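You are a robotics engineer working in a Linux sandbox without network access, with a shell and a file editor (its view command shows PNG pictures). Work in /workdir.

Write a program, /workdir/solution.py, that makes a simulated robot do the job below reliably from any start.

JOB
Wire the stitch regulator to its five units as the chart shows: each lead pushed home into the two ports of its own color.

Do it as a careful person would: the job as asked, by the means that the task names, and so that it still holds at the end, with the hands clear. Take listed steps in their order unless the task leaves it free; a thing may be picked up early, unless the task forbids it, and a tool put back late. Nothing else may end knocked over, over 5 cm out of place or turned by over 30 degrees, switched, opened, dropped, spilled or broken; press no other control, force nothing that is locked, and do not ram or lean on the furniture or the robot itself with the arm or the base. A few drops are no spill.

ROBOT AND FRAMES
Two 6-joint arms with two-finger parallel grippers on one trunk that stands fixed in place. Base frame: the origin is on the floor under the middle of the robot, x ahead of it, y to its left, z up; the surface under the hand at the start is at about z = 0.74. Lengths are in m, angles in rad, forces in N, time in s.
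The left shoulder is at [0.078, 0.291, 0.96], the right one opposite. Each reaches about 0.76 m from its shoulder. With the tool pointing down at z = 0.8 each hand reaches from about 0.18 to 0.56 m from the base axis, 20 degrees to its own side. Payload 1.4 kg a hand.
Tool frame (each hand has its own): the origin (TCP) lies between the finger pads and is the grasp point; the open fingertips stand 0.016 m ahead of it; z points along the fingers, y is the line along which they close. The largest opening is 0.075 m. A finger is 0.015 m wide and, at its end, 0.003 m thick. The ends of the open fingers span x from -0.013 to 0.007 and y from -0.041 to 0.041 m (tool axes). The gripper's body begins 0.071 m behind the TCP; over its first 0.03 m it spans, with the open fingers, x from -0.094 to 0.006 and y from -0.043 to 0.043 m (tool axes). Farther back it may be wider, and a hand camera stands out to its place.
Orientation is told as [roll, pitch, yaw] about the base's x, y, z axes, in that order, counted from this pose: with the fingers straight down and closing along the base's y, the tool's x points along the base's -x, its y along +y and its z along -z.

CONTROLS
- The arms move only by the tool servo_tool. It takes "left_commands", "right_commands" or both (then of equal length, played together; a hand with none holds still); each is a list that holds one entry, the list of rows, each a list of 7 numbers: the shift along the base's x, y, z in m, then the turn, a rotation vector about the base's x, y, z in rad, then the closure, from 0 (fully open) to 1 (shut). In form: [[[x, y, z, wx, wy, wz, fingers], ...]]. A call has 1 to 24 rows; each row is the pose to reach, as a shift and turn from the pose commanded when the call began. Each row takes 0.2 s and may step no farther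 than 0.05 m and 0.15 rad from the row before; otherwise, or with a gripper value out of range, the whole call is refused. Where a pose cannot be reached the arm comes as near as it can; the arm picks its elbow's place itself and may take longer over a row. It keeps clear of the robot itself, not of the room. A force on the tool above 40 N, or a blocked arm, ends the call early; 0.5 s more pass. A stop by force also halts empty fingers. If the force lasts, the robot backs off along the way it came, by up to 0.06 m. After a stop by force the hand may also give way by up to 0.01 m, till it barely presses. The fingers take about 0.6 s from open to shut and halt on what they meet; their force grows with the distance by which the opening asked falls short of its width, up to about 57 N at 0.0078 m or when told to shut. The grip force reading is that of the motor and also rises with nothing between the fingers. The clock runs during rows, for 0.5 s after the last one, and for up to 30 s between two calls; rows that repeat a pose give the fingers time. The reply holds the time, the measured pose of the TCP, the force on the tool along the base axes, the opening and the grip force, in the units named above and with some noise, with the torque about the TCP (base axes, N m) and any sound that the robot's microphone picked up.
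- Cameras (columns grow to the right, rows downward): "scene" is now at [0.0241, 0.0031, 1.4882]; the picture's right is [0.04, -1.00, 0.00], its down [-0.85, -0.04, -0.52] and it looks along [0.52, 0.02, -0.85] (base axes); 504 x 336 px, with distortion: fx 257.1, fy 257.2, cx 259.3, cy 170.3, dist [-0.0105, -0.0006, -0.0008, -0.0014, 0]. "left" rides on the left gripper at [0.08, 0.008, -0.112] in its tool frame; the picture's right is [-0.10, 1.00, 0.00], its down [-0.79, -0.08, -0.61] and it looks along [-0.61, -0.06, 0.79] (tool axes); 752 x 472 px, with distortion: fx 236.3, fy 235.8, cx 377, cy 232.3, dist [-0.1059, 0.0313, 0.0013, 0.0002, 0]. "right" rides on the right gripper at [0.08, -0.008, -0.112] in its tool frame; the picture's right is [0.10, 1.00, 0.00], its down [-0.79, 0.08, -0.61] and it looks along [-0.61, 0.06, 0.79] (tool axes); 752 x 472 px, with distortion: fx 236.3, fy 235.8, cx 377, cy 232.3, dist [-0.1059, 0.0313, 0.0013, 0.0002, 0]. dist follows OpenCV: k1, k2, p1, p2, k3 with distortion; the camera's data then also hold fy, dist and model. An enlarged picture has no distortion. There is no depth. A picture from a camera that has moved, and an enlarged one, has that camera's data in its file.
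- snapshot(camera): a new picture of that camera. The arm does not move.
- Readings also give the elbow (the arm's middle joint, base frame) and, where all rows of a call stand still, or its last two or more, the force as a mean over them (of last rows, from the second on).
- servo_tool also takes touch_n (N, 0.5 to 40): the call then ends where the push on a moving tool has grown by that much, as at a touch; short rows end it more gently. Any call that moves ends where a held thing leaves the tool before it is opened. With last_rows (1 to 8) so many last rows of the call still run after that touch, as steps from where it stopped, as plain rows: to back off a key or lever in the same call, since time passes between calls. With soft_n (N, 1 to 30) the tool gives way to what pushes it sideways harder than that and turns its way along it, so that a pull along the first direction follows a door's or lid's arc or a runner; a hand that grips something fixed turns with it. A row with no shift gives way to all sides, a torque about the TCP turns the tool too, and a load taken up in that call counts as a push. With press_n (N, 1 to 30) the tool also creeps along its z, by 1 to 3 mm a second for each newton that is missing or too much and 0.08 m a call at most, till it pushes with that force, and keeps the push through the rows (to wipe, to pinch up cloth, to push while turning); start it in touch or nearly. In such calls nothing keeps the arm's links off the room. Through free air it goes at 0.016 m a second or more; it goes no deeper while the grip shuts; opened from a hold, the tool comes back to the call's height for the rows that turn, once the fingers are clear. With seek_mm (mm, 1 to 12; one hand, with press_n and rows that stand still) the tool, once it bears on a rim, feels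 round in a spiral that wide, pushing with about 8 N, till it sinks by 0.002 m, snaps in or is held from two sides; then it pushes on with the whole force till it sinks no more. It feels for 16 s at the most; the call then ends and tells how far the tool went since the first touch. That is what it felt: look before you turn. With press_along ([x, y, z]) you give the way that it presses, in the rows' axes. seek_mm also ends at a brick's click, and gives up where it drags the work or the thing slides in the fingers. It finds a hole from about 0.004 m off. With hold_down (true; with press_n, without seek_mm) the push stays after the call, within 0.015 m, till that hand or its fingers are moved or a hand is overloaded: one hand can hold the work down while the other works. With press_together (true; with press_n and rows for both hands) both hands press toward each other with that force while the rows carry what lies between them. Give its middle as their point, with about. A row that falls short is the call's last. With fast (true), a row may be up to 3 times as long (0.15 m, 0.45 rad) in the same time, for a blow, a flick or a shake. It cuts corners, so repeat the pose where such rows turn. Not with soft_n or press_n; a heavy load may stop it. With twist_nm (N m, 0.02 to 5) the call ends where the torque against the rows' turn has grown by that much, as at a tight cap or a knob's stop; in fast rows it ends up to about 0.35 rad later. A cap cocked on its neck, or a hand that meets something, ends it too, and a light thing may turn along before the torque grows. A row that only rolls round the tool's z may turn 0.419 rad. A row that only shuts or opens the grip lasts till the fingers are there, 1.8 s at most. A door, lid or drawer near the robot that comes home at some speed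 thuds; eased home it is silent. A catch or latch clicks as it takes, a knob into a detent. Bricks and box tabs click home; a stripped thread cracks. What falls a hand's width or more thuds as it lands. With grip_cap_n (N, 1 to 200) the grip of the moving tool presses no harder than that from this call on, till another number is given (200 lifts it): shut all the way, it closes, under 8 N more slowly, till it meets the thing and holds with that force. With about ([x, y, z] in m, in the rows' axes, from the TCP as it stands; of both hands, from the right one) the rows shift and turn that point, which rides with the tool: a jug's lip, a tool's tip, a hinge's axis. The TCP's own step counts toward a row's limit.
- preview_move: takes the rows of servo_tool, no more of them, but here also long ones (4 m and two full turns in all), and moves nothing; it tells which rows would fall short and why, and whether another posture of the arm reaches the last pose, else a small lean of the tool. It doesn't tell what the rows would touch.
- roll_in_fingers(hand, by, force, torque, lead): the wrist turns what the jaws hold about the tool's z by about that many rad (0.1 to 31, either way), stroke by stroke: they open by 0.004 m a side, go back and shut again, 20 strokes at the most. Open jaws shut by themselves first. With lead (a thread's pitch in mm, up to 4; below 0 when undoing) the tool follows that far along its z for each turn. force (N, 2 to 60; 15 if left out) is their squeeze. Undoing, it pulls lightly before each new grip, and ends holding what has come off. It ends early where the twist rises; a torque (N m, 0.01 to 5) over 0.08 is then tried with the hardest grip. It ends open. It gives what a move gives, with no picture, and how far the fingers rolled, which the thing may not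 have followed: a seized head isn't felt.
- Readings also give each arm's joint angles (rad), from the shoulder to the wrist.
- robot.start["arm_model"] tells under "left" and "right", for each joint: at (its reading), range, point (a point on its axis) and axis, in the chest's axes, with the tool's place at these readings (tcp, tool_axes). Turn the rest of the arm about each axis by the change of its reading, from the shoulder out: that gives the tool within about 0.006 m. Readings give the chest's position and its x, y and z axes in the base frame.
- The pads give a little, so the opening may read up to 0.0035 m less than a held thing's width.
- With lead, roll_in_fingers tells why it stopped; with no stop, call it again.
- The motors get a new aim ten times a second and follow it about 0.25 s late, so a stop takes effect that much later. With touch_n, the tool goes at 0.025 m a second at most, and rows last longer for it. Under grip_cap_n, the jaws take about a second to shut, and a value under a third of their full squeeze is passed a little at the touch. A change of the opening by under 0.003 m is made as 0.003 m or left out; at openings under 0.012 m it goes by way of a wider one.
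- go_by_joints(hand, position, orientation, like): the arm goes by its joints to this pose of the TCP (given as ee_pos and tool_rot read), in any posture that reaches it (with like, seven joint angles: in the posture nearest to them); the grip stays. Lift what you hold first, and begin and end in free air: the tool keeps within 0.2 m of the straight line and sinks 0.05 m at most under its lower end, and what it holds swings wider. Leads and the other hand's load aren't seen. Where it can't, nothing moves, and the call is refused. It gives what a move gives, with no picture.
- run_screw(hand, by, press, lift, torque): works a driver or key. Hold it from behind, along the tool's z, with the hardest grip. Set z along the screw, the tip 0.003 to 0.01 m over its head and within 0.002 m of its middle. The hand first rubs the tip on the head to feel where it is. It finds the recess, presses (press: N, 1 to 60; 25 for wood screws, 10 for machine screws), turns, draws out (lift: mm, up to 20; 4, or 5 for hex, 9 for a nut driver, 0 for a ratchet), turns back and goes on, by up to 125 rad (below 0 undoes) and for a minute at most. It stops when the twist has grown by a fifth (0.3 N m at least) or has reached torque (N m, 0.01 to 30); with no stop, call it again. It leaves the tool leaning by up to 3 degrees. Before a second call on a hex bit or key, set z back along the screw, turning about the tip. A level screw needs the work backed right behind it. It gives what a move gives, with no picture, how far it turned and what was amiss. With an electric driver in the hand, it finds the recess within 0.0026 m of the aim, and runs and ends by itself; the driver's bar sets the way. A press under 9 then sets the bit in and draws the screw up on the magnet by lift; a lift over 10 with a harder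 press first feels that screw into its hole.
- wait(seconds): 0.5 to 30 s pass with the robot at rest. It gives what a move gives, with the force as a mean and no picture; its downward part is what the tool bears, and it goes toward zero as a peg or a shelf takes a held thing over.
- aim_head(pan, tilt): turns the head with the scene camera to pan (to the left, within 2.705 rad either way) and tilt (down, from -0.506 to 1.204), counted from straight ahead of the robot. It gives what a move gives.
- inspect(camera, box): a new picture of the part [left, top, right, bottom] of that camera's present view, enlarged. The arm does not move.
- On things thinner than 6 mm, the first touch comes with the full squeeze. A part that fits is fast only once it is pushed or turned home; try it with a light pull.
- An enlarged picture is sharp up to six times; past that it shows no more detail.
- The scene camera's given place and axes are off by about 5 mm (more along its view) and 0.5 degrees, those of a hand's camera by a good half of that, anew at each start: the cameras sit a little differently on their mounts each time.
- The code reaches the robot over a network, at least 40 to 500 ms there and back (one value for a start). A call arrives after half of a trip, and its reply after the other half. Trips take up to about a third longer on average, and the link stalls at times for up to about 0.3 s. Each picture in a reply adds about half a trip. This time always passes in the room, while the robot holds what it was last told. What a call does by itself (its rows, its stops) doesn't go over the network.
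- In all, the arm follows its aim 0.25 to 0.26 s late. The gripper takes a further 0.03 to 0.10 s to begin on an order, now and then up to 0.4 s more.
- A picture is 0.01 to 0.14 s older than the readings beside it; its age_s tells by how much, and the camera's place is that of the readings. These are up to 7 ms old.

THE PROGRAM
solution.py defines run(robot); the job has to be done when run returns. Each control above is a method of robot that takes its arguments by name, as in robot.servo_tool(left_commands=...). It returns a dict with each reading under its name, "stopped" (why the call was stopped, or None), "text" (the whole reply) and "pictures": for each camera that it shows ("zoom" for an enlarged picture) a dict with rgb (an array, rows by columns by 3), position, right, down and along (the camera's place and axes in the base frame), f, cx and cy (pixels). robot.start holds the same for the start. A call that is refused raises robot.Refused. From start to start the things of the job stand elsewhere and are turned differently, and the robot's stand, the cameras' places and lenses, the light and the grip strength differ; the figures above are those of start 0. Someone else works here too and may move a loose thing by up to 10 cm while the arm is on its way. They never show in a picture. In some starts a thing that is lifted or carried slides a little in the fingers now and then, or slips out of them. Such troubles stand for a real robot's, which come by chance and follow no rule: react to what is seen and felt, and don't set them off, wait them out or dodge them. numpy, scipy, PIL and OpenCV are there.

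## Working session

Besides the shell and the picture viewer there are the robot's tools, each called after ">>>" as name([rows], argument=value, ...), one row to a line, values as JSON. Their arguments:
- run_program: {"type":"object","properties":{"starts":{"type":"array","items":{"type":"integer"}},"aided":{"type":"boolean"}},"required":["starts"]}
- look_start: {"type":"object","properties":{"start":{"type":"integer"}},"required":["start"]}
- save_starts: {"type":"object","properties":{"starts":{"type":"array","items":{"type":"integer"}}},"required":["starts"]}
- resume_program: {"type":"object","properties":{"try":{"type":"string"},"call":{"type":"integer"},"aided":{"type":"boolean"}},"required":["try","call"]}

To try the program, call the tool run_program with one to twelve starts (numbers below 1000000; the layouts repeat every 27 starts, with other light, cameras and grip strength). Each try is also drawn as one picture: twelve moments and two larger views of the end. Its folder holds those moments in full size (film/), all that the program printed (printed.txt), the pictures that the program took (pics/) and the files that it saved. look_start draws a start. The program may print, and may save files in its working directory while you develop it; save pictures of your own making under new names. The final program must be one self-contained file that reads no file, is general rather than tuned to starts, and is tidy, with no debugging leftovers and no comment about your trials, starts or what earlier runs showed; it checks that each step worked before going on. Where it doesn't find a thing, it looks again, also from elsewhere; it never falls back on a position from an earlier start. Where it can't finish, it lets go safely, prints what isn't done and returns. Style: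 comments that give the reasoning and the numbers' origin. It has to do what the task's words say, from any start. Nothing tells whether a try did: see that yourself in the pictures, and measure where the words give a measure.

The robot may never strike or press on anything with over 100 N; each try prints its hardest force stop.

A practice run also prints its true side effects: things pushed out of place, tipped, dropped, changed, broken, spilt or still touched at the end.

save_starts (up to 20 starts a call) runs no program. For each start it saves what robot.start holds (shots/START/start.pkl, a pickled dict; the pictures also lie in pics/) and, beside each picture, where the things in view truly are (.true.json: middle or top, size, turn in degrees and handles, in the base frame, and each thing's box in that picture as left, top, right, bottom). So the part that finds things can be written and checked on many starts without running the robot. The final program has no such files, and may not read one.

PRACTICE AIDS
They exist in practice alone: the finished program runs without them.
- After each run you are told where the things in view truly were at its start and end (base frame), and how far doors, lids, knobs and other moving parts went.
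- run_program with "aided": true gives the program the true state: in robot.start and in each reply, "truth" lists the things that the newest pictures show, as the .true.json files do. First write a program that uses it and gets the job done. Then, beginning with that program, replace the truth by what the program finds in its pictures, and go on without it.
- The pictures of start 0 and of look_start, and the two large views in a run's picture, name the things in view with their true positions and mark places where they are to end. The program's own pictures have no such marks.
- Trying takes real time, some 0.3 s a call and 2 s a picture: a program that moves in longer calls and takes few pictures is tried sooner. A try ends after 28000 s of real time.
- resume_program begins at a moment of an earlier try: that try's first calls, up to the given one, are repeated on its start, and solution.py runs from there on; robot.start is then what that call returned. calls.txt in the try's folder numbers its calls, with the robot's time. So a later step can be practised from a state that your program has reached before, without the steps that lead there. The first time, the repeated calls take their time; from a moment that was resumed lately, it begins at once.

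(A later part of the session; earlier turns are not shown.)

```bash
cd /workdir && cat src/g_space.py src/h_layout.py
```

```text
# ---------------------------------------------------------------------------
# Room for the hands
# ---------------------------------------------------------------------------
# What stands on and round the table, as boxes (low and high corner) in the row's frame.
FIXTURES = np.array([
    [[0.0, -0.355, -1], [1, 0.375, 0.036]],         # the units
    [[0.010, 0.150, -1], [1, 0.285, 0.078]],        # the encoders' wheels
    [[0.008, -0.262, -1], [1, -0.148, 0.105]],      # the screen
    [[0.080, -0.30, -1], [1, 0.40, 0.40]],          # the chart
    [[-1, -1, -1], [1, -0.535, 1]],                 # the wall on the right
    [[-0.12, 0.51, -1], [1, 1, 0.08]],              # the cone of thread
    [[-0.30, 0.58, -1], [1, 1, 0.35]]])             # the sewing machine
# The robot's own pedestal and shoulders, base frame, with the margin that its controller keeps.
OWN_BODY = np.array([[[-1, -1, 0], [0.160, 1, 0.885]], [[-1, -1, 0], [0.125, 1, 1.0]]])
TABLE_EDGE = -0.28                                  # the table's front edge, row frame
GRASP_OPENING = 0.036
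FINGER_ENDS = np.array([[0.0053, 0, 0.0148], [-0.006, 0, 0.0166]])     # the two corners of a finger's end
# A plug is pushed in with the fingers leaning by this much, port by port: with less, their sloping backs meet
# the unit's upper edge before the plug is home (the screen is the highest); with more, the camera meets the
# table where the plug is picked up.
PLUGGING_PITCH = np.radians([35] * 8 + [38, 35])


def hand_balls():
    """The hand as balls (x, y, z, radius) in the tool's frame: the edges of the fingers, then body and camera."""
    edges = [((0.0053, 0.022, 0.0148), (0.006, 0.035, -0.071)), ((-0.006, 0.022, 0.0166), (-0.094, 0.035, -0.064))]
    fingers = [np.linspace(a, b, 12) * [1, side, 1] for a, b in edges for side in (1, -1)]
    body = itertools.product((-0.094, -0.044, 0.006), (-0.05, 0, 0.05), (-0.071, -0.101))
    return np.vstack([np.c_[np.vstack(fingers), np.zeros(48)], [(*point, 0.002) for point in body],
                      [0.08, 0, -0.112, 0.032], [0.04, 0, -0.125, 0.02], [-0.044, 0, -0.14, 0.04]])


HAND_BALLS = hand_balls()


def grasp_pose(plug, backward, pitch):
    """The tool's pose on a plug that lies on the table. Forward, the tip points away from the hand's camera
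    and the body's front stays free, as needed for plugging in. Backward, it can only be turned and moved.
    The fingers end 4 mm over the plug's underside, which is a cable's thickness."""
    R = aim(np.zeros(3), np.pi * backward, pitch).R
    ends = FINGER_ENDS @ R.T
    corner = X * (0.004 if backward else -0.010) + Z * (0.004 - BODY[2] + ends[0, 2] - ends[:, 2].min())
    tool = plug @ Pose(corner - ends[0], R)
    lowest = min(tool(FINGER_ENDS + Y * side * GRASP_OPENING / 2)[:, 2].min() for side in (1, -1))
    return tool.shifted(Z * max(TABLE + 0.002 - lowest, 0))


def park_pose(hand):
    """High and to the side, where the arm hides nothing of the table from the head."""
    return aim([0.29, 0.30 * hand.side, 1.09], 0, np.radians(30))


def ports_of(colour):
    return [number for number, port in enumerate(PORTS) if port[0] == colour]


def gap(points, radii, boxes):
    """The least distance between balls and boxes."""
    outside = np.maximum(boxes[:, 0] - points[:, None], points[:, None] - boxes[:, 1])
    return (np.linalg.norm(np.maximum(outside, 0), axis=2) + np.minimum(outside.max(2), 0) - radii[:, None]).min()


class Space:
    def __init__(self, row):
        self.row = row
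        self.filled = set()                         # numbers of the ports that have their plug
        self.snapped = set()                        # and of those where it was heard to snap in
        self.first_seen = {}                        # by port and pose of the head: how far its plug seemed from home
        self.tippings = Counter()                   # by colour and sense: how often a plug was tipped over

    def empty(self, colour):
        return [number for number in ports_of(colour) if number not in self.filled]

    def port(self, number):
        return self.row @ level([0, PORTS[number][1], 0], 0)

    def home(self, number):
        """The pose of a plug that is home: its body rests against the plate."""
        return self.port(number) @ level([-BODY[0], 0, 0], 0)

    def clearance(self, hand, q):
        tool, joints, _ = hand.chain(q + hand.offsets(q))
        points = np.vstack([tool(HAND_BALLS[:, :3]), joints[3:5], np.linspace(joints[2], joints[3], 4)[:3]])
        points = self.row.inv()(points + hand.errors[10:])
        radii = np.r_[HAND_BALLS[:, 3], [0.05] * 5]
        plugs = [[[-0.04, PORTS[n][1] - 0.009, -0.008], [0, PORTS[n][1] + 0.009, 0.008]] for n in self.filled]
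        other = self.row.inv()([0.24, -0.30 * hand.side, 1.2]) + np.array([[-0.13, -0.06, -0.13], [0.13, 0.06, 0.2]])
        over_table = (points[:, 2] + PORT_Z - TABLE - radii)[48:]       # the fingers are meant to come near it
        return min(gap(points, radii, np.array([*FIXTURES, *plugs, other])), over_table.min(),
                   gap(hand.chain(q)[0](HAND_BALLS[48:, :3]), HAND_BALLS[48:, 3], OWN_BODY))

    def allows(self, hand, tool, margin):
        """Whether the hand can take this pose and the one 35 mm above it, with a margin (1: ample, 0: none)."""
        q = None
        for pose in (tool, tool.shifted(Z * 0.035)):
            q = hand.joints_for(pose, q)
            if hand.room(q) < 0.025 + 0.07 * margin or self.clearance(hand, q) < 0.001 + 0.006 * margin:
                return False
        return True

    def ways(self, hand, goal, height, start):
        """Paths up to a height, across and down to the goal: the plainest first, then higher ones, ones that
        keep farther from the row, one that rises last and one that swings by the joints."""
        now = hand.true_at(start)
        for higher, back in ((0, 0), (0, 0.05), (0.04, 0), (0.04, 0.05), (0.09, 0), (0.09, 0.06)):
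            a, b = [pose.shifted(Z * max(height + higher - pose.p[2], 0)) for pose in (now, goal)]
            limit = max(a.p[0], b.p[0]) - back
            yield hand.path(a, *[pose.shifted(X * min(limit - pose.p[0], 0)) for pose in (a, b)], b, goal, start=start)
        a, b = [pose.shifted(Z * max(height - pose.p[2], 0)) for pose in (now, goal)]
        if b.p[2] > a.p[2] + 0.05:
            yield hand.path(a, b.shifted(Z * (a.p[2] - b.p[2])), goal, start=start)
        up = hand.path(a, start=start) or [start]
        across = hand.swing(b, up[-1])
        if across and min(hand.true_at(q).p[2] for q in across) > height - 0.02:
            down = hand.path(goal, start=across[-1])
            yield down and up + across + down

    def route(self, hand, goal, height, start=None):
        """The first of those paths that is free, or None."""
        start = hand.q if start is None else start
        least = min(0.004, self.clearance(hand, start) - 0.002)
        return next((path for path in self.ways(hand, goal, height, start)
                     if path and all(self.clearance(hand, q) > least for q in path[:-1])), None)

    def way_out(self, hand):
        """A path to the parking place: a free one, else the one with the most room."""
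        goal, height = park_pose(hand), PORT_Z + 0.08
        paths = (path for path in self.ways(hand, goal, height, hand.q) if path)
        return self.route(hand, goal, height) or max(paths, key=lambda path: min(self.clearance(hand, q) for q in path),
                                                     default=hand.swing(goal, hand.q))


class Layout:
    """What the head sees: the loose plugs, best first, where each lead covers the table and where it lies
    under another one, and how far the plugs in the ports are from home."""
    STEP = 0.001

    def __init__(self, head, space, zoom=3.4, least=1.1):
        row = space.row
        xs = row.p[0] + np.arange(TABLE_EDGE - 0.02, -0.004, self.STEP)
        ys = row.p[1] + np.arange(-0.54, 0.54, self.STEP)
        self.corner = np.array([xs[0], ys[0]])
        self.cover = {colour: np.zeros((len(ys), len(xs)), "f4") for colour in COLOURS}
        light = np.zeros((len(ys), len(xs)), "f4")
        self.seated, self.moved = {}, set()
        found = {colour: [] for colour in COLOURS}
        for along in (0.33, 0.0, -0.33):
            view = head.look(row([-0.13, along * 0.96, -0.04]), zoom)
            low, high = row([TABLE_EDGE, along - 0.18, 0])[:2], row([-0.01, along + 0.18, 0])[:2]
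            for number in space.filled:
                if abs(PORTS[number][1] - along) < 0.165:
                    short, share = self.seated[number] = self.standing_out(view, space, number)
                    # From the same pose of the head, a plug that has not moved is seen again within 0.7 mm.
                    if share > 0.5 and short > space.first_seen[number].setdefault(head.aimed, short) + 0.0011:
                        self.moved.add(number)
            light = np.maximum(light, np.multiply(*view.warp(view.rgb.max(2), plane(xs, ys, TABLE + 0.004))))
            for colour in COLOURS:
                cover, seen = from_above(view, colour, xs, ys, TABLE + 0.004, dark=0.52)
                self.cover[colour] = np.maximum(self.cover[colour], cover * seen)
                for score, plug in find_plugs(view, colour, low, high, 0.00125)[:4]:
                    plug, share = fit_plug(view, plug, colour, [0.003, 0.003, 0.0005, 0.005, 0.005, 0.12], (0.003, 0.002))
                    plugged = [view.project(space.home(n).p) for n in space.filled if PORTS[n][0] == colour]
                    if (row.inv()(plug.p)[0] < -0.018 and score + share > least
                            and all(np.linalg.norm(view.project(plug.p) - spot) > 0.024 * view.f[0] for spot in plugged)):
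                        found[colour].append((score + share, plug))
        self.plugs = {}
        for colour, plugs in found.items():
            plugs.sort(key=lambda item: -item[0])
            self.plugs[colour] = [(score, plug) for n, (score, plug) in enumerate(plugs)
                                  if all(np.linalg.norm(plug.p - other.p) > 0.016 for _, other in plugs[:n])]
        # Blur tints the black cable where it crosses a coloured one; it is still much darker.
        for colour in COLOURS[1:]:
            has = self.cover[colour] > 0.5
            dark = has & (light < 0.55 * np.median(light[has] if has.any() else 0))
            self.cover[colour][dark], self.cover["black"][dark] = 0, 1
        self.crossings = [crossing for colour in COLOURS for crossing in self.gaps(colour)]

    @staticmethod
    def standing_out(view, space, number):
        """How far a port's plug is from home, by the outline of its rear, and the share of that which fits."""
        colour = PORTS[number][0]
        fits = [fit_plug(view, space.home(number) @ level([-short, 0, 0], 0), colour, [0.003, 0.001, 0.0002, 0.002, 0.002, 0.002],
                         hidden=lambda points, _: points[:, 0] > 0.005) for short in np.arange(0, TIPS[colour][0], 0.005)]
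        plug, share = max([(fits[0][0], fits[0][1] + 0.1)] + fits[1:], key=lambda item: item[1])
        return -space.home(number).inv()(plug.p)[0], share

    def not_home(self, space):
        """The filled ports whose plug has been pulled at, is seen to stand out, or was neither heard to snap
        in nor seen home. A plug that is home is seen within 2 mm of its place."""
        return [number for number, (short, share) in self.seated.items() if number in self.moved
                or (short > 0.003 and share > 0.6) or (number not in space.snapped and (short > 0.0015 or share < 0.5))]

    def gaps(self, colour):
        """Where another lead lies on this one, which then shows in pieces: (upper lead, this lead, spot)."""
        count, labels, stats, _ = cv2.connectedComponentsWithStats((self.cover[colour] > 0.5).astype("u1"))
        pieces = [np.argwhere(labels == n)[:, ::-1] for n in range(1, count) if np.hypot(*stats[n, 2:4]) * self.STEP > 0.024]
        for a, b in itertools.combinations(pieces, 2):
            apart = cdist(a, b)
            i, k = np.unravel_index(apart.argmin(), apart.shape)
            line = np.linspace(a[i], b[k], 9)[2:-2]
            cover, upper = max((sample(self.cover[other], line).mean(), other) for other in COLOURS if other != colour)
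            if apart[i, k] * self.STEP < 0.026 and cover > 0.4:
                yield upper, colour, self.corner + self.STEP * line.mean(0)

    def pinned(self, colour, plug):
        """From 0 to about 1: how surely lifting this plug would drag another lead along."""
        return max((np.exp(-np.linalg.norm(spot - plug.p[:2]) / 0.08) for _, under, spot in self.crossings if under == colour), default=0)

    def clutter(self, colour, plug, length, width):
        """The share of a patch round a plug that other leads cover."""
        patch = np.array([[a, b, 0] for a in np.arange(-length, length, 0.003) for b in np.arange(-width, width, 0.003)])
        spots = (plug(patch)[:, :2] - self.corner) / self.STEP
        return sum(sample(cover, spots).mean() for other, cover in self.cover.items() if other != colour)
```

```bash
cd /workdir && cat src/i_plan.py
```

```text
# ---------------------------------------------------------------------------
# What to do next. The plugs lie with their tips toward the robot, and a wrist rolls only 120 degrees
# either way. So most plugs are first taken backward, laid down pointing sideways, and taken anew.
# ---------------------------------------------------------------------------
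CABLE = 0.31                                # length of a cable between its plugs
CARRY = PORT_Z + 0.03                       # at this height a held plug passes over those that are in
# A grasp of a plug, and the port to push it into or the spot to lay it on. With both, it is set down on that
# spot on its way to the port and taken anew with the pitch for plugging in.
Step = namedtuple("Step", "cost hand colour plug backward pitch port spot")


def direction(start, end):
    return np.arctan2(*(end - start)[1::-1])


class Planner:
    def __init__(self, hands, space):
        self.hands, self.space = hands, space
        self.tried = []                     # the steps so far: a plug that still lies as it did asks for another way
        self.failures = Counter()           # by colour
        self.current = None                 # the colour in work
        self.clearings = Counter()          # by colour: how many plugs were moved out of its way
        self.pushes = Counter()             # by port: how often its plug was pushed again
        # What it costs each hand to serve each port: an arm pushes best straight ahead.
        self.serves = {}
        for hand, n in itertools.product(hands, range(len(PORTS))):
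            q = hand.joints_for(grasp_pose(space.home(n), False, PLUGGING_PITCH[n]))
            if hand.room(q) > 0.15 and abs(q[0]) < np.radians(48):
                self.serves[hand, n] = (q[0] / np.radians(35)) ** 2

    def under_lead(self, colour, point):
        """Whether a point lies where a lead will hang between its ports (half an ellipse), or so near
        that the fingers would not get by."""
        a, b = (PORTS[n][1] for n in ports_of(colour))
        depth = 0.43 * np.sqrt(CABLE ** 2 - (a - b) ** 2)
        x, y, _ = self.space.row.inv()(point)
        return np.hypot((y - (a + b) / 2) / (abs(a - b) / 2 + 0.045), min(x + 0.05, 0) / (depth + 0.015)) < 1

    def task(self, colour, plug, loose):
        """The plug's port, the turn that brings it there without a loop in the cable, and the point
        from which the cable leads to it."""
        row, ports = self.space.row, ports_of(colour)
        empty = self.space.empty(colour)
        others = [other for other in loose if other is not plug]
        if len(empty) == 1:
            port, = empty
            first = self.space.port(sum(ports) - port)
            end, anchor = first([-0.04, 0, 0]), first([-0.08, 0, 0])
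            to_left = port == ports[0]
        else:
            # Each plug turns away from the other, which gets the port that is nearer to it.
            other = others[0] if others else plug @ level([-0.2, 0, 0], np.pi)
            port = max(empty, key=lambda n: np.linalg.norm(self.space.port(n).p - other.p))
            end, anchor = other.p, other([-0.07, 0, 0])
            anchor = anchor - row.R[:, 0] * max(row.inv()(anchor)[0] + 0.03, 0)
            to_left = np.sin(direction(end, plug.p) - row.heading()) > 0
        chord = (direction(end, plug.p) - row.heading()) % (2 * np.pi)
        heading = chord + wrap(plug.heading() - row.heading() - chord)
        return port, (0 if to_left else 2 * np.pi) - heading, anchor

    def penalty(self, hand, plug, backward):
        return sum(1.5 if step.hand is hand and step.backward == backward else 0.5
                   for step in self.tried if np.linalg.norm((step.plug - plug) * [1, 1, 1, 0, 0, 0.1]) < 0.022)

    def pluggings(self, colour, plug, port):
        """The grasps from which a hand can go on to the port, as steps, cheapest first. More upright
        fingers reach plugs that are turned 35 degrees farther, but have to take them anew on the way."""
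        way = 3 * np.linalg.norm(self.space.port(port).p - plug.p)
        steps = [Step(self.serves[hand, port] + way + self.penalty(hand, plug, False) + 0.9 * (pitch < 0.5),
                      hand, colour, plug, False, pitch, port, None)
                 for hand in self.hands for pitch in (PLUGGING_PITCH[port], *np.radians([20, 3, -12, -25]))
                 if (hand, port) in self.serves and abs(wrap(plug.heading() - direction(hand.points[0], plug.p))) < 2.3]
        return (step for step in sorted(steps, key=lambda step: step.cost)
                if self.space.allows(step.hand, grasp_pose(plug, False, step.pitch), 1))

    def plugging(self, layout, colour, plug, port):
        """The cheapest step that ends with the plug in its port, or None."""
        row, end = self.space.row, self.space.port(port)([-0.10, 0, 0])
        finished = [other for other in COLOURS if not self.space.empty(other)]
        spots = []
        for part, dx, dy, turned in itertools.product((0, 0.25, 0.5, 0.75, 1), (0, -0.03, 0.03), (0, -0.03, 0.03), (0.25, 0.5, 0.75, 1)):
            place = plug.p + part * (end - plug.p) + row.R @ [dx, dy, 0]
            spot = level([*place[:2], TABLE + BODY[2]], plug.heading() - turned * wrap(plug.heading() - row.heading()))
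            if TABLE_EDGE + 0.045 < row.inv()(spot.p)[0] < -0.07:
                cost = 25 * layout.clutter(colour, spot, 0.036, 0.027) + sum(self.under_lead(lead, spot.p) for lead in finished)
                spots.append((cost + 0.2 * turned + 6 * np.linalg.norm(spot.p - plug.p), spot))
        spots.sort(key=lambda item: item[0])
        for step in self.pluggings(colour, plug, port):
            if step.pitch == PLUGGING_PITCH[port]:
                return step
            for cost, spot in spots:
                if all(self.space.allows(step.hand, grasp_pose(spot, False, pitch), 1) for pitch in (PLUGGING_PITCH[port], step.pitch)):
                    return step._replace(cost=step.cost + cost, spot=spot)
        return None

    def spots(self, layout, colour, plug, to_turn, anchor, avoid):
        """Where the plug could be laid, as (cost, pose, turn left to do), cheapest first. The cable is
        springy: a plug stays as it is laid only if it points away from the anchor on a nearly taut cable."""
        row, sense = self.space.row, np.sign(to_turn)
        finished = [other for other in COLOURS if not self.space.empty(other)]
        spots = []
        for left, bend, reach in itertools.product(np.radians(np.arange(30, max(np.degrees(abs(to_turn)), 170), 15)),
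                                                   np.radians([-20, 0, 15, 30, 45, 60]), (0.10, 0.14, 0.18, 0.22)):
            heading = row.heading() - sense * left
            place = level(anchor, heading - sense * bend)([reach, 0, 0])
            spot = level([*place[:2], TABLE + BODY[2]], heading)
            if not TABLE_EDGE + 0.045 < row.inv()(spot.p)[0] < -0.07 or avoid and self.under_lead(avoid, spot.p):
                continue
            cost = (bend / np.radians(55)) ** 2 + ((reach - 0.22) / 0.11) ** 2 + 0.4 * left
            cost += 25 * layout.clutter(colour, spot, 0.036, 0.027) + sum(self.under_lead(lead, spot.p) for lead in finished)
            spots.append((cost, spot, left))
        return sorted(spots, key=lambda item: item[0])

    def laying(self, layout, colour, plug, loose, avoid=None):
        """The cheapest step that lays the plug better, and from under the lead to avoid; or None."""
        port, to_turn, anchor = self.task(colour, plug, loose)
        sense = np.sign(to_turn)
        for margin in (1, 0.3):
            grasps = [(self.penalty(hand, plug, backward) + 1 - margin, hand, backward, pitch)
                      for hand in self.hands for backward in (True, False) for pitch in np.radians([15, 3, 25, -12, 35, 42, -25])
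                      if self.space.allows(hand, grasp_pose(plug, backward, pitch), margin)]
            if grasps:
                break
        best = None
        for cost, spot, left in self.spots(layout, colour, plug, to_turn, anchor, avoid) if grasps else []:
            if best and cost >= best.cost:
                break
            # It should be fit to be plugged in from there, though the cable swings it back by up to 33 degrees.
            following = [left + swing < 3 and
                         next(self.pluggings(colour, level(spot.p, spot.heading() - sense * swing), port), None)
                         for swing in np.radians([5, 20, 33])]
            if not any(following) and not avoid and left > abs(to_turn) - 0.9:
                continue
            cost += np.mean([step.cost if step else 2.5 + left for step in following])
            for extra, hand, backward, pitch in sorted(grasps, key=lambda grasp: grasp[0]):
                if best and cost + extra >= best.cost:
                    break
                # The wrist has to roll the way that the plug is to turn.
                yaw = wrap(plug.heading() + np.pi * backward) + to_turn - sense * left
                goal = grasp_pose(spot, backward, pitch)
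                if abs(yaw) < np.pi and self.space.allows(hand, goal, 1) and self.space.route(
                        hand, goal, CARRY, hand.joints_for(grasp_pose(plug, backward, pitch))):
                    best = Step(cost + extra, hand, colour, plug, backward, pitch, None, spot)
        return best and best._replace(cost=best.cost + 1.5)

    def step_for(self, layout, colour, loose):
        steps = []
        for plug in loose:
            port, to_turn, _ = self.task(colour, plug, loose)
            # A lead that has cost many steps is let go the other way round too, which leaves a loop in it.
            stubborn = sum(step.colour == colour for step in self.tried) > 9
            step = self.plugging(layout, colour, plug, port) if abs(to_turn) < np.pi or stubborn else None
            if not step or step.cost > 2.5:
                steps.append(self.laying(layout, colour, plug, loose))
            steps.append(step)
        # Fingers that come down on another lead would catch it, and so would a plug that is lifted from under one.
        steps = [step._replace(cost=step.cost + 10 * layout.clutter(colour, step.plug, 0.018, 0.021)
                               + 4 * layout.pinned(colour, step.plug)) for step in steps if step]
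        return min(steps, key=lambda step: step.cost, default=None)

    def pushing(self, layout):
        """The step for a plug that stands in its port but is not home, or None."""
        for number in sorted(layout.not_home(self.space), key=self.pushes.__getitem__):
            hands = sorted((hand for hand in self.hands if (hand, number) in self.serves), key=lambda hand: self.serves[hand, number])
            if hands and self.pushes[number] < 4:
                hand = hands[self.pushes[number] // 2 % len(hands)]
                self.pushes[number] += 1
                plug = self.space.home(number) @ level([-max(layout.seated[number][0], 0), 0, 0], 0)
                return Step(0, hand, PORTS[number][0], plug, False, PLUGGING_PITCH[number], number, None)
        return None

    def next_step(self, layout, loose, insist=False):
        """A lead that is begun is finished first, and one that lies on another before that one. Else the one
        that would bury the fewest plugs comes next, and those plugs are moved out beforehand. With insist,
        no other lead is turned to while one is half done."""
        def buried(colour):
            return [(other, plug) for other in COLOURS for plug in loose[other]
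                    if other != colour and self.under_lead(colour, plug.p)]

        def rank(colour):
            covered = [np.exp(-min(np.linalg.norm(spot - plug.p[:2]) for plug in loose[colour]) / 0.08)
                       for upper, lower, spot in layout.crossings if lower == colour and loose[upper]]
            return (self.failures[colour] // 3 - 4 * (colour in half_done) - 4 * (colour == self.current) + len(buried(colour))
                    + 2.5 * bool(covered) + 5 * max(covered, default=0), -max(plug.p[0] for plug in loose[colour]))

        half_done = [colour for colour in COLOURS if len(self.space.empty(colour)) == 1]
        for colour in sorted((colour for colour in insist and half_done or COLOURS if loose[colour]), key=rank):
            step = self.step_for(layout, colour, loose[colour])
            if not step:
                continue
            self.current = colour
            for other, plug in buried(colour) if self.clearings[colour] < 3 else []:
                clearing = layout.pinned(other, plug) < 0.4 and self.laying(layout, other, plug, loose[other], avoid=colour)
                if clearing:
                    self.clearings[colour] += 1
                    return clearing
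            return step
        return None
```

```bash
cd /workdir && cat src/c_plug.py src/d_fingers.py
```

```text
# ---------------------------------------------------------------------------
# Plugs. A plug's frame: origin in the middle of its body, x toward its tip, z through its broad face.
# ---------------------------------------------------------------------------
BODY = np.array([0.015, 0.009, 0.0075])     # half sizes of the body, the same for all plugs
ROUNDING = 0.003                            # radius of the body's edges
BOOT = 0.010                                # length of the cone that leads the cable out
# The metal tip: length, half width, half height. Black and red are round.
TIPS = {"black": (0.010, 0.0028, 0.0028), "yellow": (0.013, 0.0058, 0.004), "green": (0.013, 0.0058, 0.004),
        "blue": (0.009, 0.006, 0.0023), "red": (0.030, 0.0032, 0.0032)}
CORNERS = np.array(list(itertools.product((-1, 1), repeat=3)), float)


def tip_corners(colour):
    length, width, height = TIPS[colour]
    return CORNERS * [length / 2, width, height] + X * (BODY[0] + length / 2)


def boot_corners(length=BOOT):
    width = np.where(CORNERS[:, :1] > 0, 0.004, 0.0022)
    return CORNERS * (X * length / 2 + width * (Y + Z)) - X * (BODY[0] + length / 2)


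def covered(uv, outline, margin=0.0):
    hull = cv2.convexHull(np.float32(outline))
    return np.array([cv2.pointPolygonTest(hull, (float(u), float(v)), True) > -margin for u, v in uv], bool)


def body_outline(eye):
    """Points of the body's outline seen from eye, half a millimetre apart, with the outward direction and
    the outline's direction. The body is a core box with a ball rolled round it."""
    core = BODY - ROUNDING
    points, outs, alongs = [], [], []
    for signs in CORNERS:
        corner = signs * core
        ray = unit(corner - eye)
        across = unit(np.cross(ray, Y if abs(ray[1]) < 0.7 else X))
        for angle in np.arange(0, 2 * np.pi, 0.0005 / ROUNDING):
            out = np.cos(angle) * across + np.sin(angle) * np.cross(ray, across)
            if (out * signs).min() > 0.05:
                points.append(corner + (ROUNDING - 0.0001) * out)       # the corners are cut a little flat
                outs.append(out)
                alongs.append(np.cross(ray, out))
        for axis in np.flatnonzero(signs > 0):
            along = np.eye(3)[axis]
            out = unit(np.cross(along, ray))
            out *= np.sign(out @ signs)
            if (out * signs).min() > -0.02:
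                length = 2 * core[axis]
                for t in np.linspace(0, length, int(length * np.linalg.norm(np.cross(along, ray)) / 0.0005) + 2):
                    points.append(corner - t * along + ROUNDING * out)
                    outs.append(out)
                    alongs.append(along)
    return np.array(points), np.array(outs), np.array(alongs)


def plug_edges(view, plug, colour, reach, hidden):
    """Points of the body's outline (plug frame), the pixels found for them and the normals there."""
    eye = plug.inv()(view.pose.p)
    points, outs, alongs = body_outline(eye)
    uv = view.project(plug(points))
    pixel = view.f[0] / np.linalg.norm(eye)
    free = ~covered(uv, view.project(plug(boot_corners(BOOT + 0.004))), 0.001 * pixel)
    if hidden:
        free &= ~hidden(points, plug(points))
    if eye[0] > 0:
        free &= ~covered(uv, view.project(plug(tip_corners(colour))), 0.0005 * pixel)
    points, outs, alongs = points[free], outs[free], alongs[free]
    offsets = np.arange(-reach, reach + 1e-9, 0.0001)
    lines = points[:, None] + offsets[:, None] * outs[:, None]
    # Each profile is the mean of three side by side, against the grain of the picture.
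    uv = np.stack([view.project(plug(lines + s * alongs[:, None])) for s in (-0.0004, 0, 0.0004)])
    rgb = np.log(np.stack([sample(view.rgb[..., c], uv).mean(0) for c in range(3)], -1) + 15)
    slope = gaussian_filter1d(rgb, 1.5, axis=1, order=1)
    if colour == "black":
        has = None
        strength = np.abs(slope.mean(2))
        least = 0.012
    else:
        has = sample(view.map(colour), uv).mean(0)
        fall = np.maximum(-gaussian_filter1d(has, 2.5, axis=1, order=1), 0)
        strength = np.sqrt(np.linalg.norm(slope, axis=2) * fall)
        least = 0.025
    found, height = strongest(strength * np.exp(-0.5 * (offsets / reach) ** 2), offsets)
    edge = view.project(plug(points + found[:, None] * outs))
    tangent = view.project(plug(points + found[:, None] * outs + 1e-3 * alongs)) - edge
    good = view.inside(uv[1]).all(1) & (height > least)
    return points[good], edge[good], unit(tangent[:, ::-1] * [1, -1] + 1e-9)[good], len(points)


def fit_plug(view, plug, colour, deviations, bands=(0.003, 0.002, 0.001, 0.0007), hidden=None):
    """Refines a plug's pose on its outline. deviations: how far the pose may be off, along and about
    the plug's axes. hidden tells which points to leave out. Returns the pose and the share of the outline
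    that fits."""
    def moved(x):
        return plug @ Pose(x[:3], turn(x[3:]))

    prior = information_of(deviations)
    pixel = view.f[0] / np.linalg.norm(plug.p - view.pose.p)
    change = np.zeros(6)
    for band in bands:
        points, edge, normal, count = plug_edges(view, moved(change), colour, band, hidden)
        if len(points) < 10:
            return plug, 0.0
        change, _, error = solve(lambda x: ((view.project(moved(x)(points)) - edge) * normal).sum(1),
                                 max(0.6, 0.2 * band * pixel), prior, change, 4)
    fit_plug.last = (points, edge, normal, error)  #DBG
    return moved(change), (np.abs(error) < max(0.7, 0.0003 * pixel)).sum() / count


def plane(xs, ys, z):
    return np.stack([*np.meshgrid(xs, ys), np.full((len(ys), len(xs)), z)], -1)


def from_above(view, colour, xs, ys, z, dark=0.7):
    """The picture laid onto a level plane: how much each spot has the lead's colour, and where it is in view."""
    grid = plane(xs, ys, z)
    if colour != "black":
        return view.warp(view.map(colour), grid)
    # Black is what has no colour and less than the share dark of the light of the table round it.
    light, seen = view.warp(view.rgb.max(2), grid)
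    light[~seen] = np.median(light[seen]) if seen.any() else 1
    size = int(0.04 / (xs[1] - xs[0])) | 1
    ground = cv2.morphologyEx(cv2.blur(light, (3, 3)), cv2.MORPH_CLOSE, np.ones((size, size)))
    coloured, _ = view.warp(sum(view.map(other) for other in COLOURS[1:]), grid)
    return np.clip(0.5 + (dark - light / (ground + 1)) / 0.3, 0, 1) * np.clip(1 - 3 * coloured, 0, 1), seen


def find_plugs(view, colour, low, high, step=0.001):
    """Plugs of a colour that lie on the table between the corners low and high, as (score, pose), best first."""
    z = TABLE + BODY[2]
    margin = int(0.06 / step)
    xs, ys = [np.arange(a - margin * step, b + margin * step, step) for a, b in zip(low, high)]
    flat, _ = from_above(view, colour, xs, ys, z)
    disc = cv2.getStructuringElement(cv2.MORPH_ELLIPSE, (int(0.016 / step) | 1,) * 2).astype("f4")
    solid = cv2.GaussianBlur(cv2.filter2D(flat, -1, disc / disc.sum()), (0, 0), 0.004 / step)
    peaks = (solid == cv2.dilate(solid, disc.astype("u1"))) & (solid > 0.45)
    peaks = np.argwhere(peaks[margin:-margin, margin:-margin]) + margin
    half, play = int(0.042 / step), int(0.012 / step)
    found = []
    for k, i in sorted(peaks, key=lambda peak: -solid[tuple(peak)])[:10]:
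        middle = np.array([xs[i], ys[k], z])
        window = flat[k - half - play:k + half + play + 1, i - half - play:i + half + play + 1]

        def shape(plug, points):
            rays = plug(points) - view.pose.p
            spots = view.pose.p + rays * ((z - view.pose.p[2]) / rays[:, 2:])
            hull = cv2.convexHull(np.int32(np.round(((spots - middle)[:, :2] / step + half) * 16)))
            return cv2.fillConvexPoly(np.zeros((2 * half + 1,) * 2, "f4"), hull, 1, shift=4)

        best = (0, None)
        for heading in np.radians(np.arange(0, 360, 7.5)):
            plug = level(middle, heading)
            # The body has the colour and the ring round it has not. The boot and the cable's start,
            # against the same spot before the tip, tell back from front.
            body = shape(plug, CORNERS * (BODY - 0.001))
            tail = shape(plug, boot_corners(BOOT + 0.008) * [1, 0.8, 0.5]) * (1 - body)
            nose = shape(plug, boot_corners(BOOT + 0.008) * [-1, 0.8, 0.5]) * (1 - body)
            ring = shape(plug, CORNERS * (BODY + [0.004, 0.004, 0])) * (1 - shape(plug, CORNERS * BODY)) * (1 - tail)
            pattern = sum(weight * part / max(part.sum(), 1)
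                          for weight, part in ((0.75, body), (-0.75, ring), (0.25, tail), (-0.25, nose)))
            _, score, _, spot = cv2.minMaxLoc(cv2.matchTemplate(window, pattern.astype("f4"), cv2.TM_CCORR))
            if score > best[0]:
                best = (score, plug.shifted(np.r_[np.array(spot) - play, 0] * step))
        if best[0] > 0.3:
            found.append(best)
    found.sort(key=lambda item: -item[0])
    return [item for n, item in enumerate(found)
            if all(np.linalg.norm(item[1].p - other.p) > 0.016 for _, other in found[:n])]



def refine_plug(view, colour, plug, search):
    """A plug's pose in a near view, and how well it fits. It may lie on its side, or tilted on a cable.
    Its outline does not tell back from front, so that stays as given."""
    def score(guess, deviations):
        fit, share = fit_plug(view, guess, colour, deviations)
        # A narrower plug looks like one that is farther off, but none lies below the table.
        return fit, share - max(TABLE + BODY[2] - 0.004 - fit.p[2], 0) / 0.012

    guesses = [plug]
    for _, found in find_plugs(view, colour, plug.p[:2] - 0.03, plug.p[:2] + 0.03, 0.0007)[:2] if search else []:
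        guesses.append(level(found.p, found.heading() + np.pi * (np.cos(found.heading() - plug.heading()) < 0)))
        guesses.append(level(found.p, plug.heading()))
    fit, share = max((score(guess, [0.005, 0.005, 0.003, 0.01, 0.01, 0.2]) for guess in guesses), key=lambda item: item[1])
    if share < 0.8:
        flat = [level(guess.p, guess.heading()) for guess in [fit] + guesses[1:2]]
        guesses = [fit] + [pose @ Pose(Z * 0.002, turn(np.array(tilt))) for pose in flat
                           for tilt in ((np.pi / 2, 0, 0), (0.75, 0, 0), (-0.75, 0, 0), (0, 0.25, 0), (0, -0.25, 0))]
        fit, share = max([(fit, share + 0.1)] + [score(guess, [0.004] * 3 + [0.15, 0.1, 0.1]) for guess in guesses],
                         key=lambda item: item[1])
    return fit, share

# ---------------------------------------------------------------------------
# The hand's own fingers tell where its camera really sits.
# ---------------------------------------------------------------------------
OPENING = 0.075
FINGERTIP = np.array([0.0053, 0.0015, 0.0148])  # tool frame, of a shut finger: the corner that is nearest the camera


def finger_outline(side):
    """The open fingers' ends as their camera sees them: points and outward directions, tool frame.
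    side is +1 for the left hand, whose camera sits toward the tool's +y, and -1 for the right."""
    points, outs = [], []
    for sign in (1, -1):
        pad = 6.0 if sign == side else 7.2      # more of the far finger's pad is in view
        lines = [((5.5, -26), (1.2, -2)), ((0.4, -0.1), (-0.4, -0.1)), ((-2.2, -2.3), (-pad, -17.4))]   # mm
        for a, b in np.array(lines):
            t = np.linspace(0, 1, max(5, int(np.linalg.norm(b - a))))[:, None]
            flat, (dy, dz) = 0.001 * (a + t * (b - a)), unit(b - a)
            points.append((FINGERTIP + Y * OPENING / 2 + np.c_[0 * t, flat]) * [1, sign, 1])
            outs.append(np.tile([0, dz * sign, -dy], (len(t), 1)))
    return np.vstack(points), np.vstack(outs)


def fit_fingers(view, tool, side):
    """The true pose of the tool, given one that may be some mm off, and the share of the outline that fits."""
    points, outs = finger_outline(side)
    light = np.log(cv2.GaussianBlur(view.rgb.max(2), (0, 0), 0.7) + 15)

    def contrast(shifts):
        inner, outer = [sample(light, view.project(tool(shifts[:, None] + points + s * outs))) for s in (-0.001, 0.001)]
        return np.clip(outer - inner, 0, 0.5).mean(1)

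    span = np.arange(-0.010, 0.0101, 0.0007)
    eye = unit(tool.inv()(view.pose.p))
    shifts = np.array([a * Y + b * unit(np.cross(Y, eye)) + c * eye for a in span for b in span for c in (-0.004, 0, 0.004)])
    change = np.r_[shifts[contrast(shifts).argmax()], 0, 0, 0]

    def moved(x):
        return tool @ Pose(x[:3], turn(x[3:]))

    for band in (0.0015, 0.001, 0.0007):
        offsets = np.arange(-band, band + 1e-9, 0.0001)
        uv = view.project(moved(change)(points[:, None] + offsets[:, None] * outs[:, None]))
        found, rise = strongest(gaussian_filter1d(sample(light, uv), 1.5, axis=1, order=1), offsets)
        spot = points + found[:, None] * outs
        edge = view.project(moved(change)(spot))
        normal = unit((view.project(moved(change)(spot + 1e-3 * np.cross(outs, X))) - edge)[:, ::-1] * [1, -1])
        good = rise > 0.02
        change, _, error = solve(lambda x: ((view.project(moved(x)(points)) - edge) * normal).sum(1)[good], 0.6,
                                 information_of([0.004] * 3, [0.001] * 3), change, 4)
    return moved(change), (np.abs(error) < 1.0).sum() / len(points)
```

```bash
cd /workdir && cat brief.py && python3 brief.py 032_start10 | cut -c1-260
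```

```text
import sys,re
last={}
for l in open(f'runs/{sys.argv[1]}/notes.txt'):
    l=l.rstrip()
    n=l.split()[0] if l.split() else ''
    if not n.isdigit(): print(l); continue
    if len(sys.argv)>2 and not int(sys.argv[2])<=int(n)<=int(sys.argv[3]): continue
    if ' LAYOUT' in l:
        parts=dict(re.findall(r'(\w\w\w):((?:\([^)]*\)[\d.]+)+)',l)); out=[]
        for c,v in parts.items():
            P=sorted(tuple(map(int,m)) for m in re.findall(r'\((-?\d+),(-?\d+) (\d+)\)',v))
            for p in P:
                if not any(abs(p[0]-q[0])+abs(p[1]-q[1])<8 and abs(p[2]-q[2])<8 for q in last.get(c,[])): out.append(f'{c}({p[0]},{p[1]} {p[2]})')
            last[c]=P
        print(f'   [{n}]',' '.join(out),' '.join(sorted(set(re.findall(r'\w+>\w+',l)))) if not n.isdigit() or len(out)>8 else '')
    elif ' STEP' in l: print(l.replace('STEP ',''),end='')
    elif 'SETBACK' in l: print(' **',l.split('SETBACK')[1][:60],end='')
    elif ' push ' in l: print(' P'+('!' if 'snap' in l or 'click' in l else ''),end='')
    elif ' plate ' in l: print(' t%s'%l.split('[')[1].split()[0],end='')
    elif '  width' in l: print(' g',end='')
    elif ' feel 0' in l: print(' f',end='')
    elif 'tipping' in l: print(' TIP',end='')
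    elif ' ! ' in l: print(' <'+('blocked' if 'blocked' in l else l.split(' ! ')[1][:110])+'>',end='')
    elif 'ERROR' in l: print(l)
print()
   [9] bla(-199,235 205) yel(-115,205 157) yel(-83,282 157) gre(-92,27 198) gre(-65,-53 199) blu(-217,-108 174) blu(-209,-24 174) red(-104,-306 181) red(-102,-390 181) yel>bla
9 3.8 right green (-65,-53 199) B 25 -> (-157,-78 255) g   [34] bla(-238,310 205) gre(-154,-67 230) 
34 1.0 left green (-154,-67 230) A 35 ->  2 g t2.1 f f P P!   [80] gre(-109,79 203) 
80 3.7 right green (-109,79 203) B 25 -> (-127,4 270) g   [96] gre(-126,14 240) 
96 2.4 left green (-126,14 240) A 20 -> (-130,30 270) 5 g g t-8.9 f f f f f f **  the plug did not go in   [169] gre(-132,22 258) 
169 1.4 left green (-132,22 258) A 35 ->  5 g t2. f P!   [198]  
198 5.7 left yellow (-115,205 157) B 3 -> (-186,99 270) g   [214] yel(-190,107 229) 
214 2.9 left yellow (-190,107 229) A 3 -> (-175,109 294) 4 g g t1.5 f P!   [248]  
248 6.3 left yellow (-83,282 156) B 15 -> (-80,230 75) g   [264] yel(-85,236 74) 
264 2.9 left yellow (-85,236 74) A 35 ->  1 g t1.1 f f f P!   [303]  
303 4.1 right red (-104,-306 181) B 3 -> (-142,-198 90) g   [319] red(-137,-207 125) 
319 2.6 right red (-137,-207 125) A 20 -> (-107,-207 94) 7 g g g g **  the plug did not go in   [355] red(-118,-191 114) 
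355 1.3 right red (-118,-191 114) A 35 ->  7 g t1.6 f P P!   [388] red(-118,-384 236) 
388 1.7 right red (-118,-384 236) A -12 -> (-139,-349 267) 9 g g **  the fingers do not hold the plug alone   [407] red(-143,-368 243) 
407 1.7 right red (-143,-368 243) A 3 -> (-133,-355 302) 9 g g t6.2 f P P P P P!   [454]  
454 3.0 left black (-199,236 206) B -12 -> (-174,118 285) g   [476] bla(-175,125 245) 
476 0.9 left black (-175,125 245) A 35 ->  3 g t2.3 f P!   [505] bla(-236,310 180) 
505 2.9 left black (-236,310 180) B -12 -> (-137,313 75) g   [521] bla(-162,326 101) 
521 1.0 left black (-162,326 101) A 35 ->  0 g t1.9 f P P!   [552]  
552 2.2 right blue (-209,-24 172) A -12 -> (-209,-24 129) 8 g g t2. f P!   [587] blu(-217,-111 158) 
587 2.9 right blue (-217,-111 158) A 3 -> (-217,-111 119) 6 g g t1.8 f P!   [622]  
```

```bash
cd /workdir && cat sub.py ed.py an41.py; python3 an41.py 032_start7 032_start8 032_start9 032_start10 032_start11 032_start12 032_start13 032_start27 | tail -100
```

```text
def sub(p,*pairs):
    s=open(p).read()
    for a,b in pairs:
        assert s.count(a)>=1,(p,a[:70]); s=s.replace(a,b)
    open(p,'w').write(s)
def between(p,a,b,new):
    s=open(p).read(); i=s.index(a); k=s.index(b,i) if b else len(s); open(p,'w').write(s[:i]+new+s[k:])
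from sub import *
p='src/j_skills.py'
between(p,'    def close_on(','    def tip_over(','''    def close_on(self, plug, backward, anyhow=False):
        """The pads centre and square the plug; its place along them and its pitch stay as seen. The opening
        reads 1 mm less than the width of what is held; a cable that is caught as well adds 1.5 mm or more.
        With anyhow, a plug that is held on its side or by its edges will do. Returns whether it is held flat."""
        hand = self.hand
        seen = hand.tool.inv() @ plug
        along, across = unit(seen.R[:, 0] * [1, 0, 1]), -Y if backward else Y
        why = hand.grip(0)
        note("  width", hand.width, "held", fmt(Pose(seen.p * [1, 0, 1], np.c_[along, across, np.cross(along, across)])), "seen", fmt(seen))  #DBG
        flat, on_side = np.abs(hand.width + 0.001 - 2 * BODY[1:]) < 0.0009
        by_edges = 0.015 < hand.width < 0.0205 and np.abs(seen.R[1, 1:]).min() > np.sin(np.radians(8))
        if why or not (flat or anyhow and (on_side or by_edges)):
            raise Setback(why or "the fingers do not hold the plug alone")
        self.held = Pose(seen.p * [1, 0, 1], np.c_[along, across, np.cross(along, across)])
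        return flat

''')
sub(p,("""                self.close_on(plug, step.backward)
                return
""","""                return self.close_on(plug, step.backward, anyhow=True)
"""),
("    def take(self, step):\n","    def take(self, step):\n        \"\"\"Looks from ever nearer while the fingers come down. Returns whether the plug is held flat.\"\"\"\n"))
between(p,'        self.take(step)\n','    def put_down(','''        flat = self.take(step)
        if step.port is None:
            self.set_down(step.spot, 0.025)             # the run-up draws the cable straight
        if not flat:
            self.tip_over()
        elif step.port is None:
            self.let_go(Z * 0.05)
        else:
            if step.spot:
                self.take_anew(step.spot, PLUGGING_PITCH[step.port])
            else:
                self.lift()
            self.plug_in(step.port)

''')
import re,sys,numpy as np
np.set_printoptions(precision=2,suppress=True,linewidth=200)
TL=dict(black=10,yellow=13,green=13,blue=9,red=30)
def arrs(l): return [np.array(a.split(),float) for a in re.findall(r'\[([^\]]*)\]',l)]
O={}; F={}
for name in sys.argv[1:]:
    recs=[]; homes={}
    for l in open(f'runs/{name}/notes.txt'):
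        if ' STEP' in l: colour=l.split()[4]; port=l.split()[-1]
        if 'true' not in l: continue
        for tag in (' plate ',' feel 0 ',' push '):
            if tag in l: a=arrs(l); recs.append((tag,colour,port,a[0],a[1],a[3],float(l.split()[-1]),float(l.split()[-2]),'snap' in l))
        if 'released' in l: homes[port]=arrs(l)[0]
    for i,(tag,colour,port,est,e,true,tilt,yaw,snap) in enumerate(recs):
        if port not in homes: continue
        t=true-homes[port]+[TL[colour],0,0]
        if yaw>0: tilt=180-tilt
        if tag==' feel 0 ':
            O.setdefault(colour,[]).append([*(est-t),e[1]-(90-tilt)])
            F.setdefault(colour,[]).append('%.1f%s'%(est[0],'' if i+1<len(recs) and recs[i+1][0]==' push ' else '(x %.1f %.1f)'%tuple(est[1:])))
        if tag==' push ' and snap: F.setdefault(colour+' home',[]).append('%.1f'%est[0])
for c,o in O.items(): print(c,len(o),np.mean(o,0),np.std(o,0))
for c in sorted(F): print(c,' '.join(F[c]))
black 16 [ 0.4   0.01 -0.01 -0.03] [0.87 0.39 0.46 0.51]
blue 19 [ 0.21 -0.02 -0.11 -0.11] [0.72 0.27 0.42 0.6 ]
red 17 [ 0.77  0.26 -0.26 -0.1 ] [0.71 0.56 0.73 0.58]
yellow 21 [ 0.07  0.22  0.   -0.38] [0.35 0.36 0.31 0.6 ]
green 25 [-0.28  0.72 -0.56  2.72] [1.31 1.   1.11 5.5 ]
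black 2.4 4.4 4.7 2.8 4.1 2.8 3.3 3.5 2.4 3.9 2.9 3.1 2.7 3.0 3.6 2.8
black home 10.6 9.7 11.1 9.4 9.5 10.0 9.2 10.0 10.1 9.5 9.3 9.7 8.3 9.7 12.2 9.7
blue 3.1 2.9 3.9 1.6 4.0 2.9 2.6 3.7 3.7 2.3 0.4(x -0.9 -2.2) 2.7 2.2 0.6(x -1.9 -1.1) 0.5(x -2.2 -2.2) 3.0 3.1 3.1 2.6
blue home 9.7 9.6 9.7 9.3 9.9 9.6 9.6 11.1 8.9 9.4 9.5 11.2 9.3 9.8 9.2 9.0
green 4.9 6.9 7.4 6.8 3.0 5.7 0.6(x 2.7 -1.0) 4.1 -1.1(x 0.6 0.5) -1.0(x 1.3 0.6) -0.9(x 1.6 0.7) -1.1(x 1.0 0.5) -0.6(x 3.4 1.1) -1.2(x 0.6 0.5) 4.7 6.8 6.2 4.8 7.5 7.3 4.6 7.4 0.5(x 2.3 -0.7) 0.5(x 2.1 -0.4) 4.1
green home 13.7 13.9 13.4 13.1 12.9 17.0 13.2 12.8 12.9 13.4 13.2 13.6 13.3 13.5 13.8 13.4
red 11.6 10.3 10.3 11.2 9.9 10.2 10.9 11.1 10.4 10.2 11.1 11.4 10.2 1.0(x -1.9 -10.2) 9.8 10.4 11.1
red home 31.9 31.0 31.3 31.2 30.7 31.0 31.8 29.4 30.8 30.8 31.2 31.1 30.9 31.2 31.4 31.2
yellow 4.2 4.8 3.8 5.3 5.0 0.6(x 2.3 -0.5) 5.9 4.7 0.6(x 2.7 -1.3) 0.5(x 2.0 -1.3) 4.3 6.1 4.4 0.6(x 2.4 -0.3) 7.1 6.4 5.6 2.2(x 0.4 -1.6) 4.5 5.7 7.2
yellow home 13.6 13.4 13.3 13.8 13.0 13.2 13.8 12.7 13.5 13.2 13.6 12.8 13.8 13.1 13.8 14.0
```

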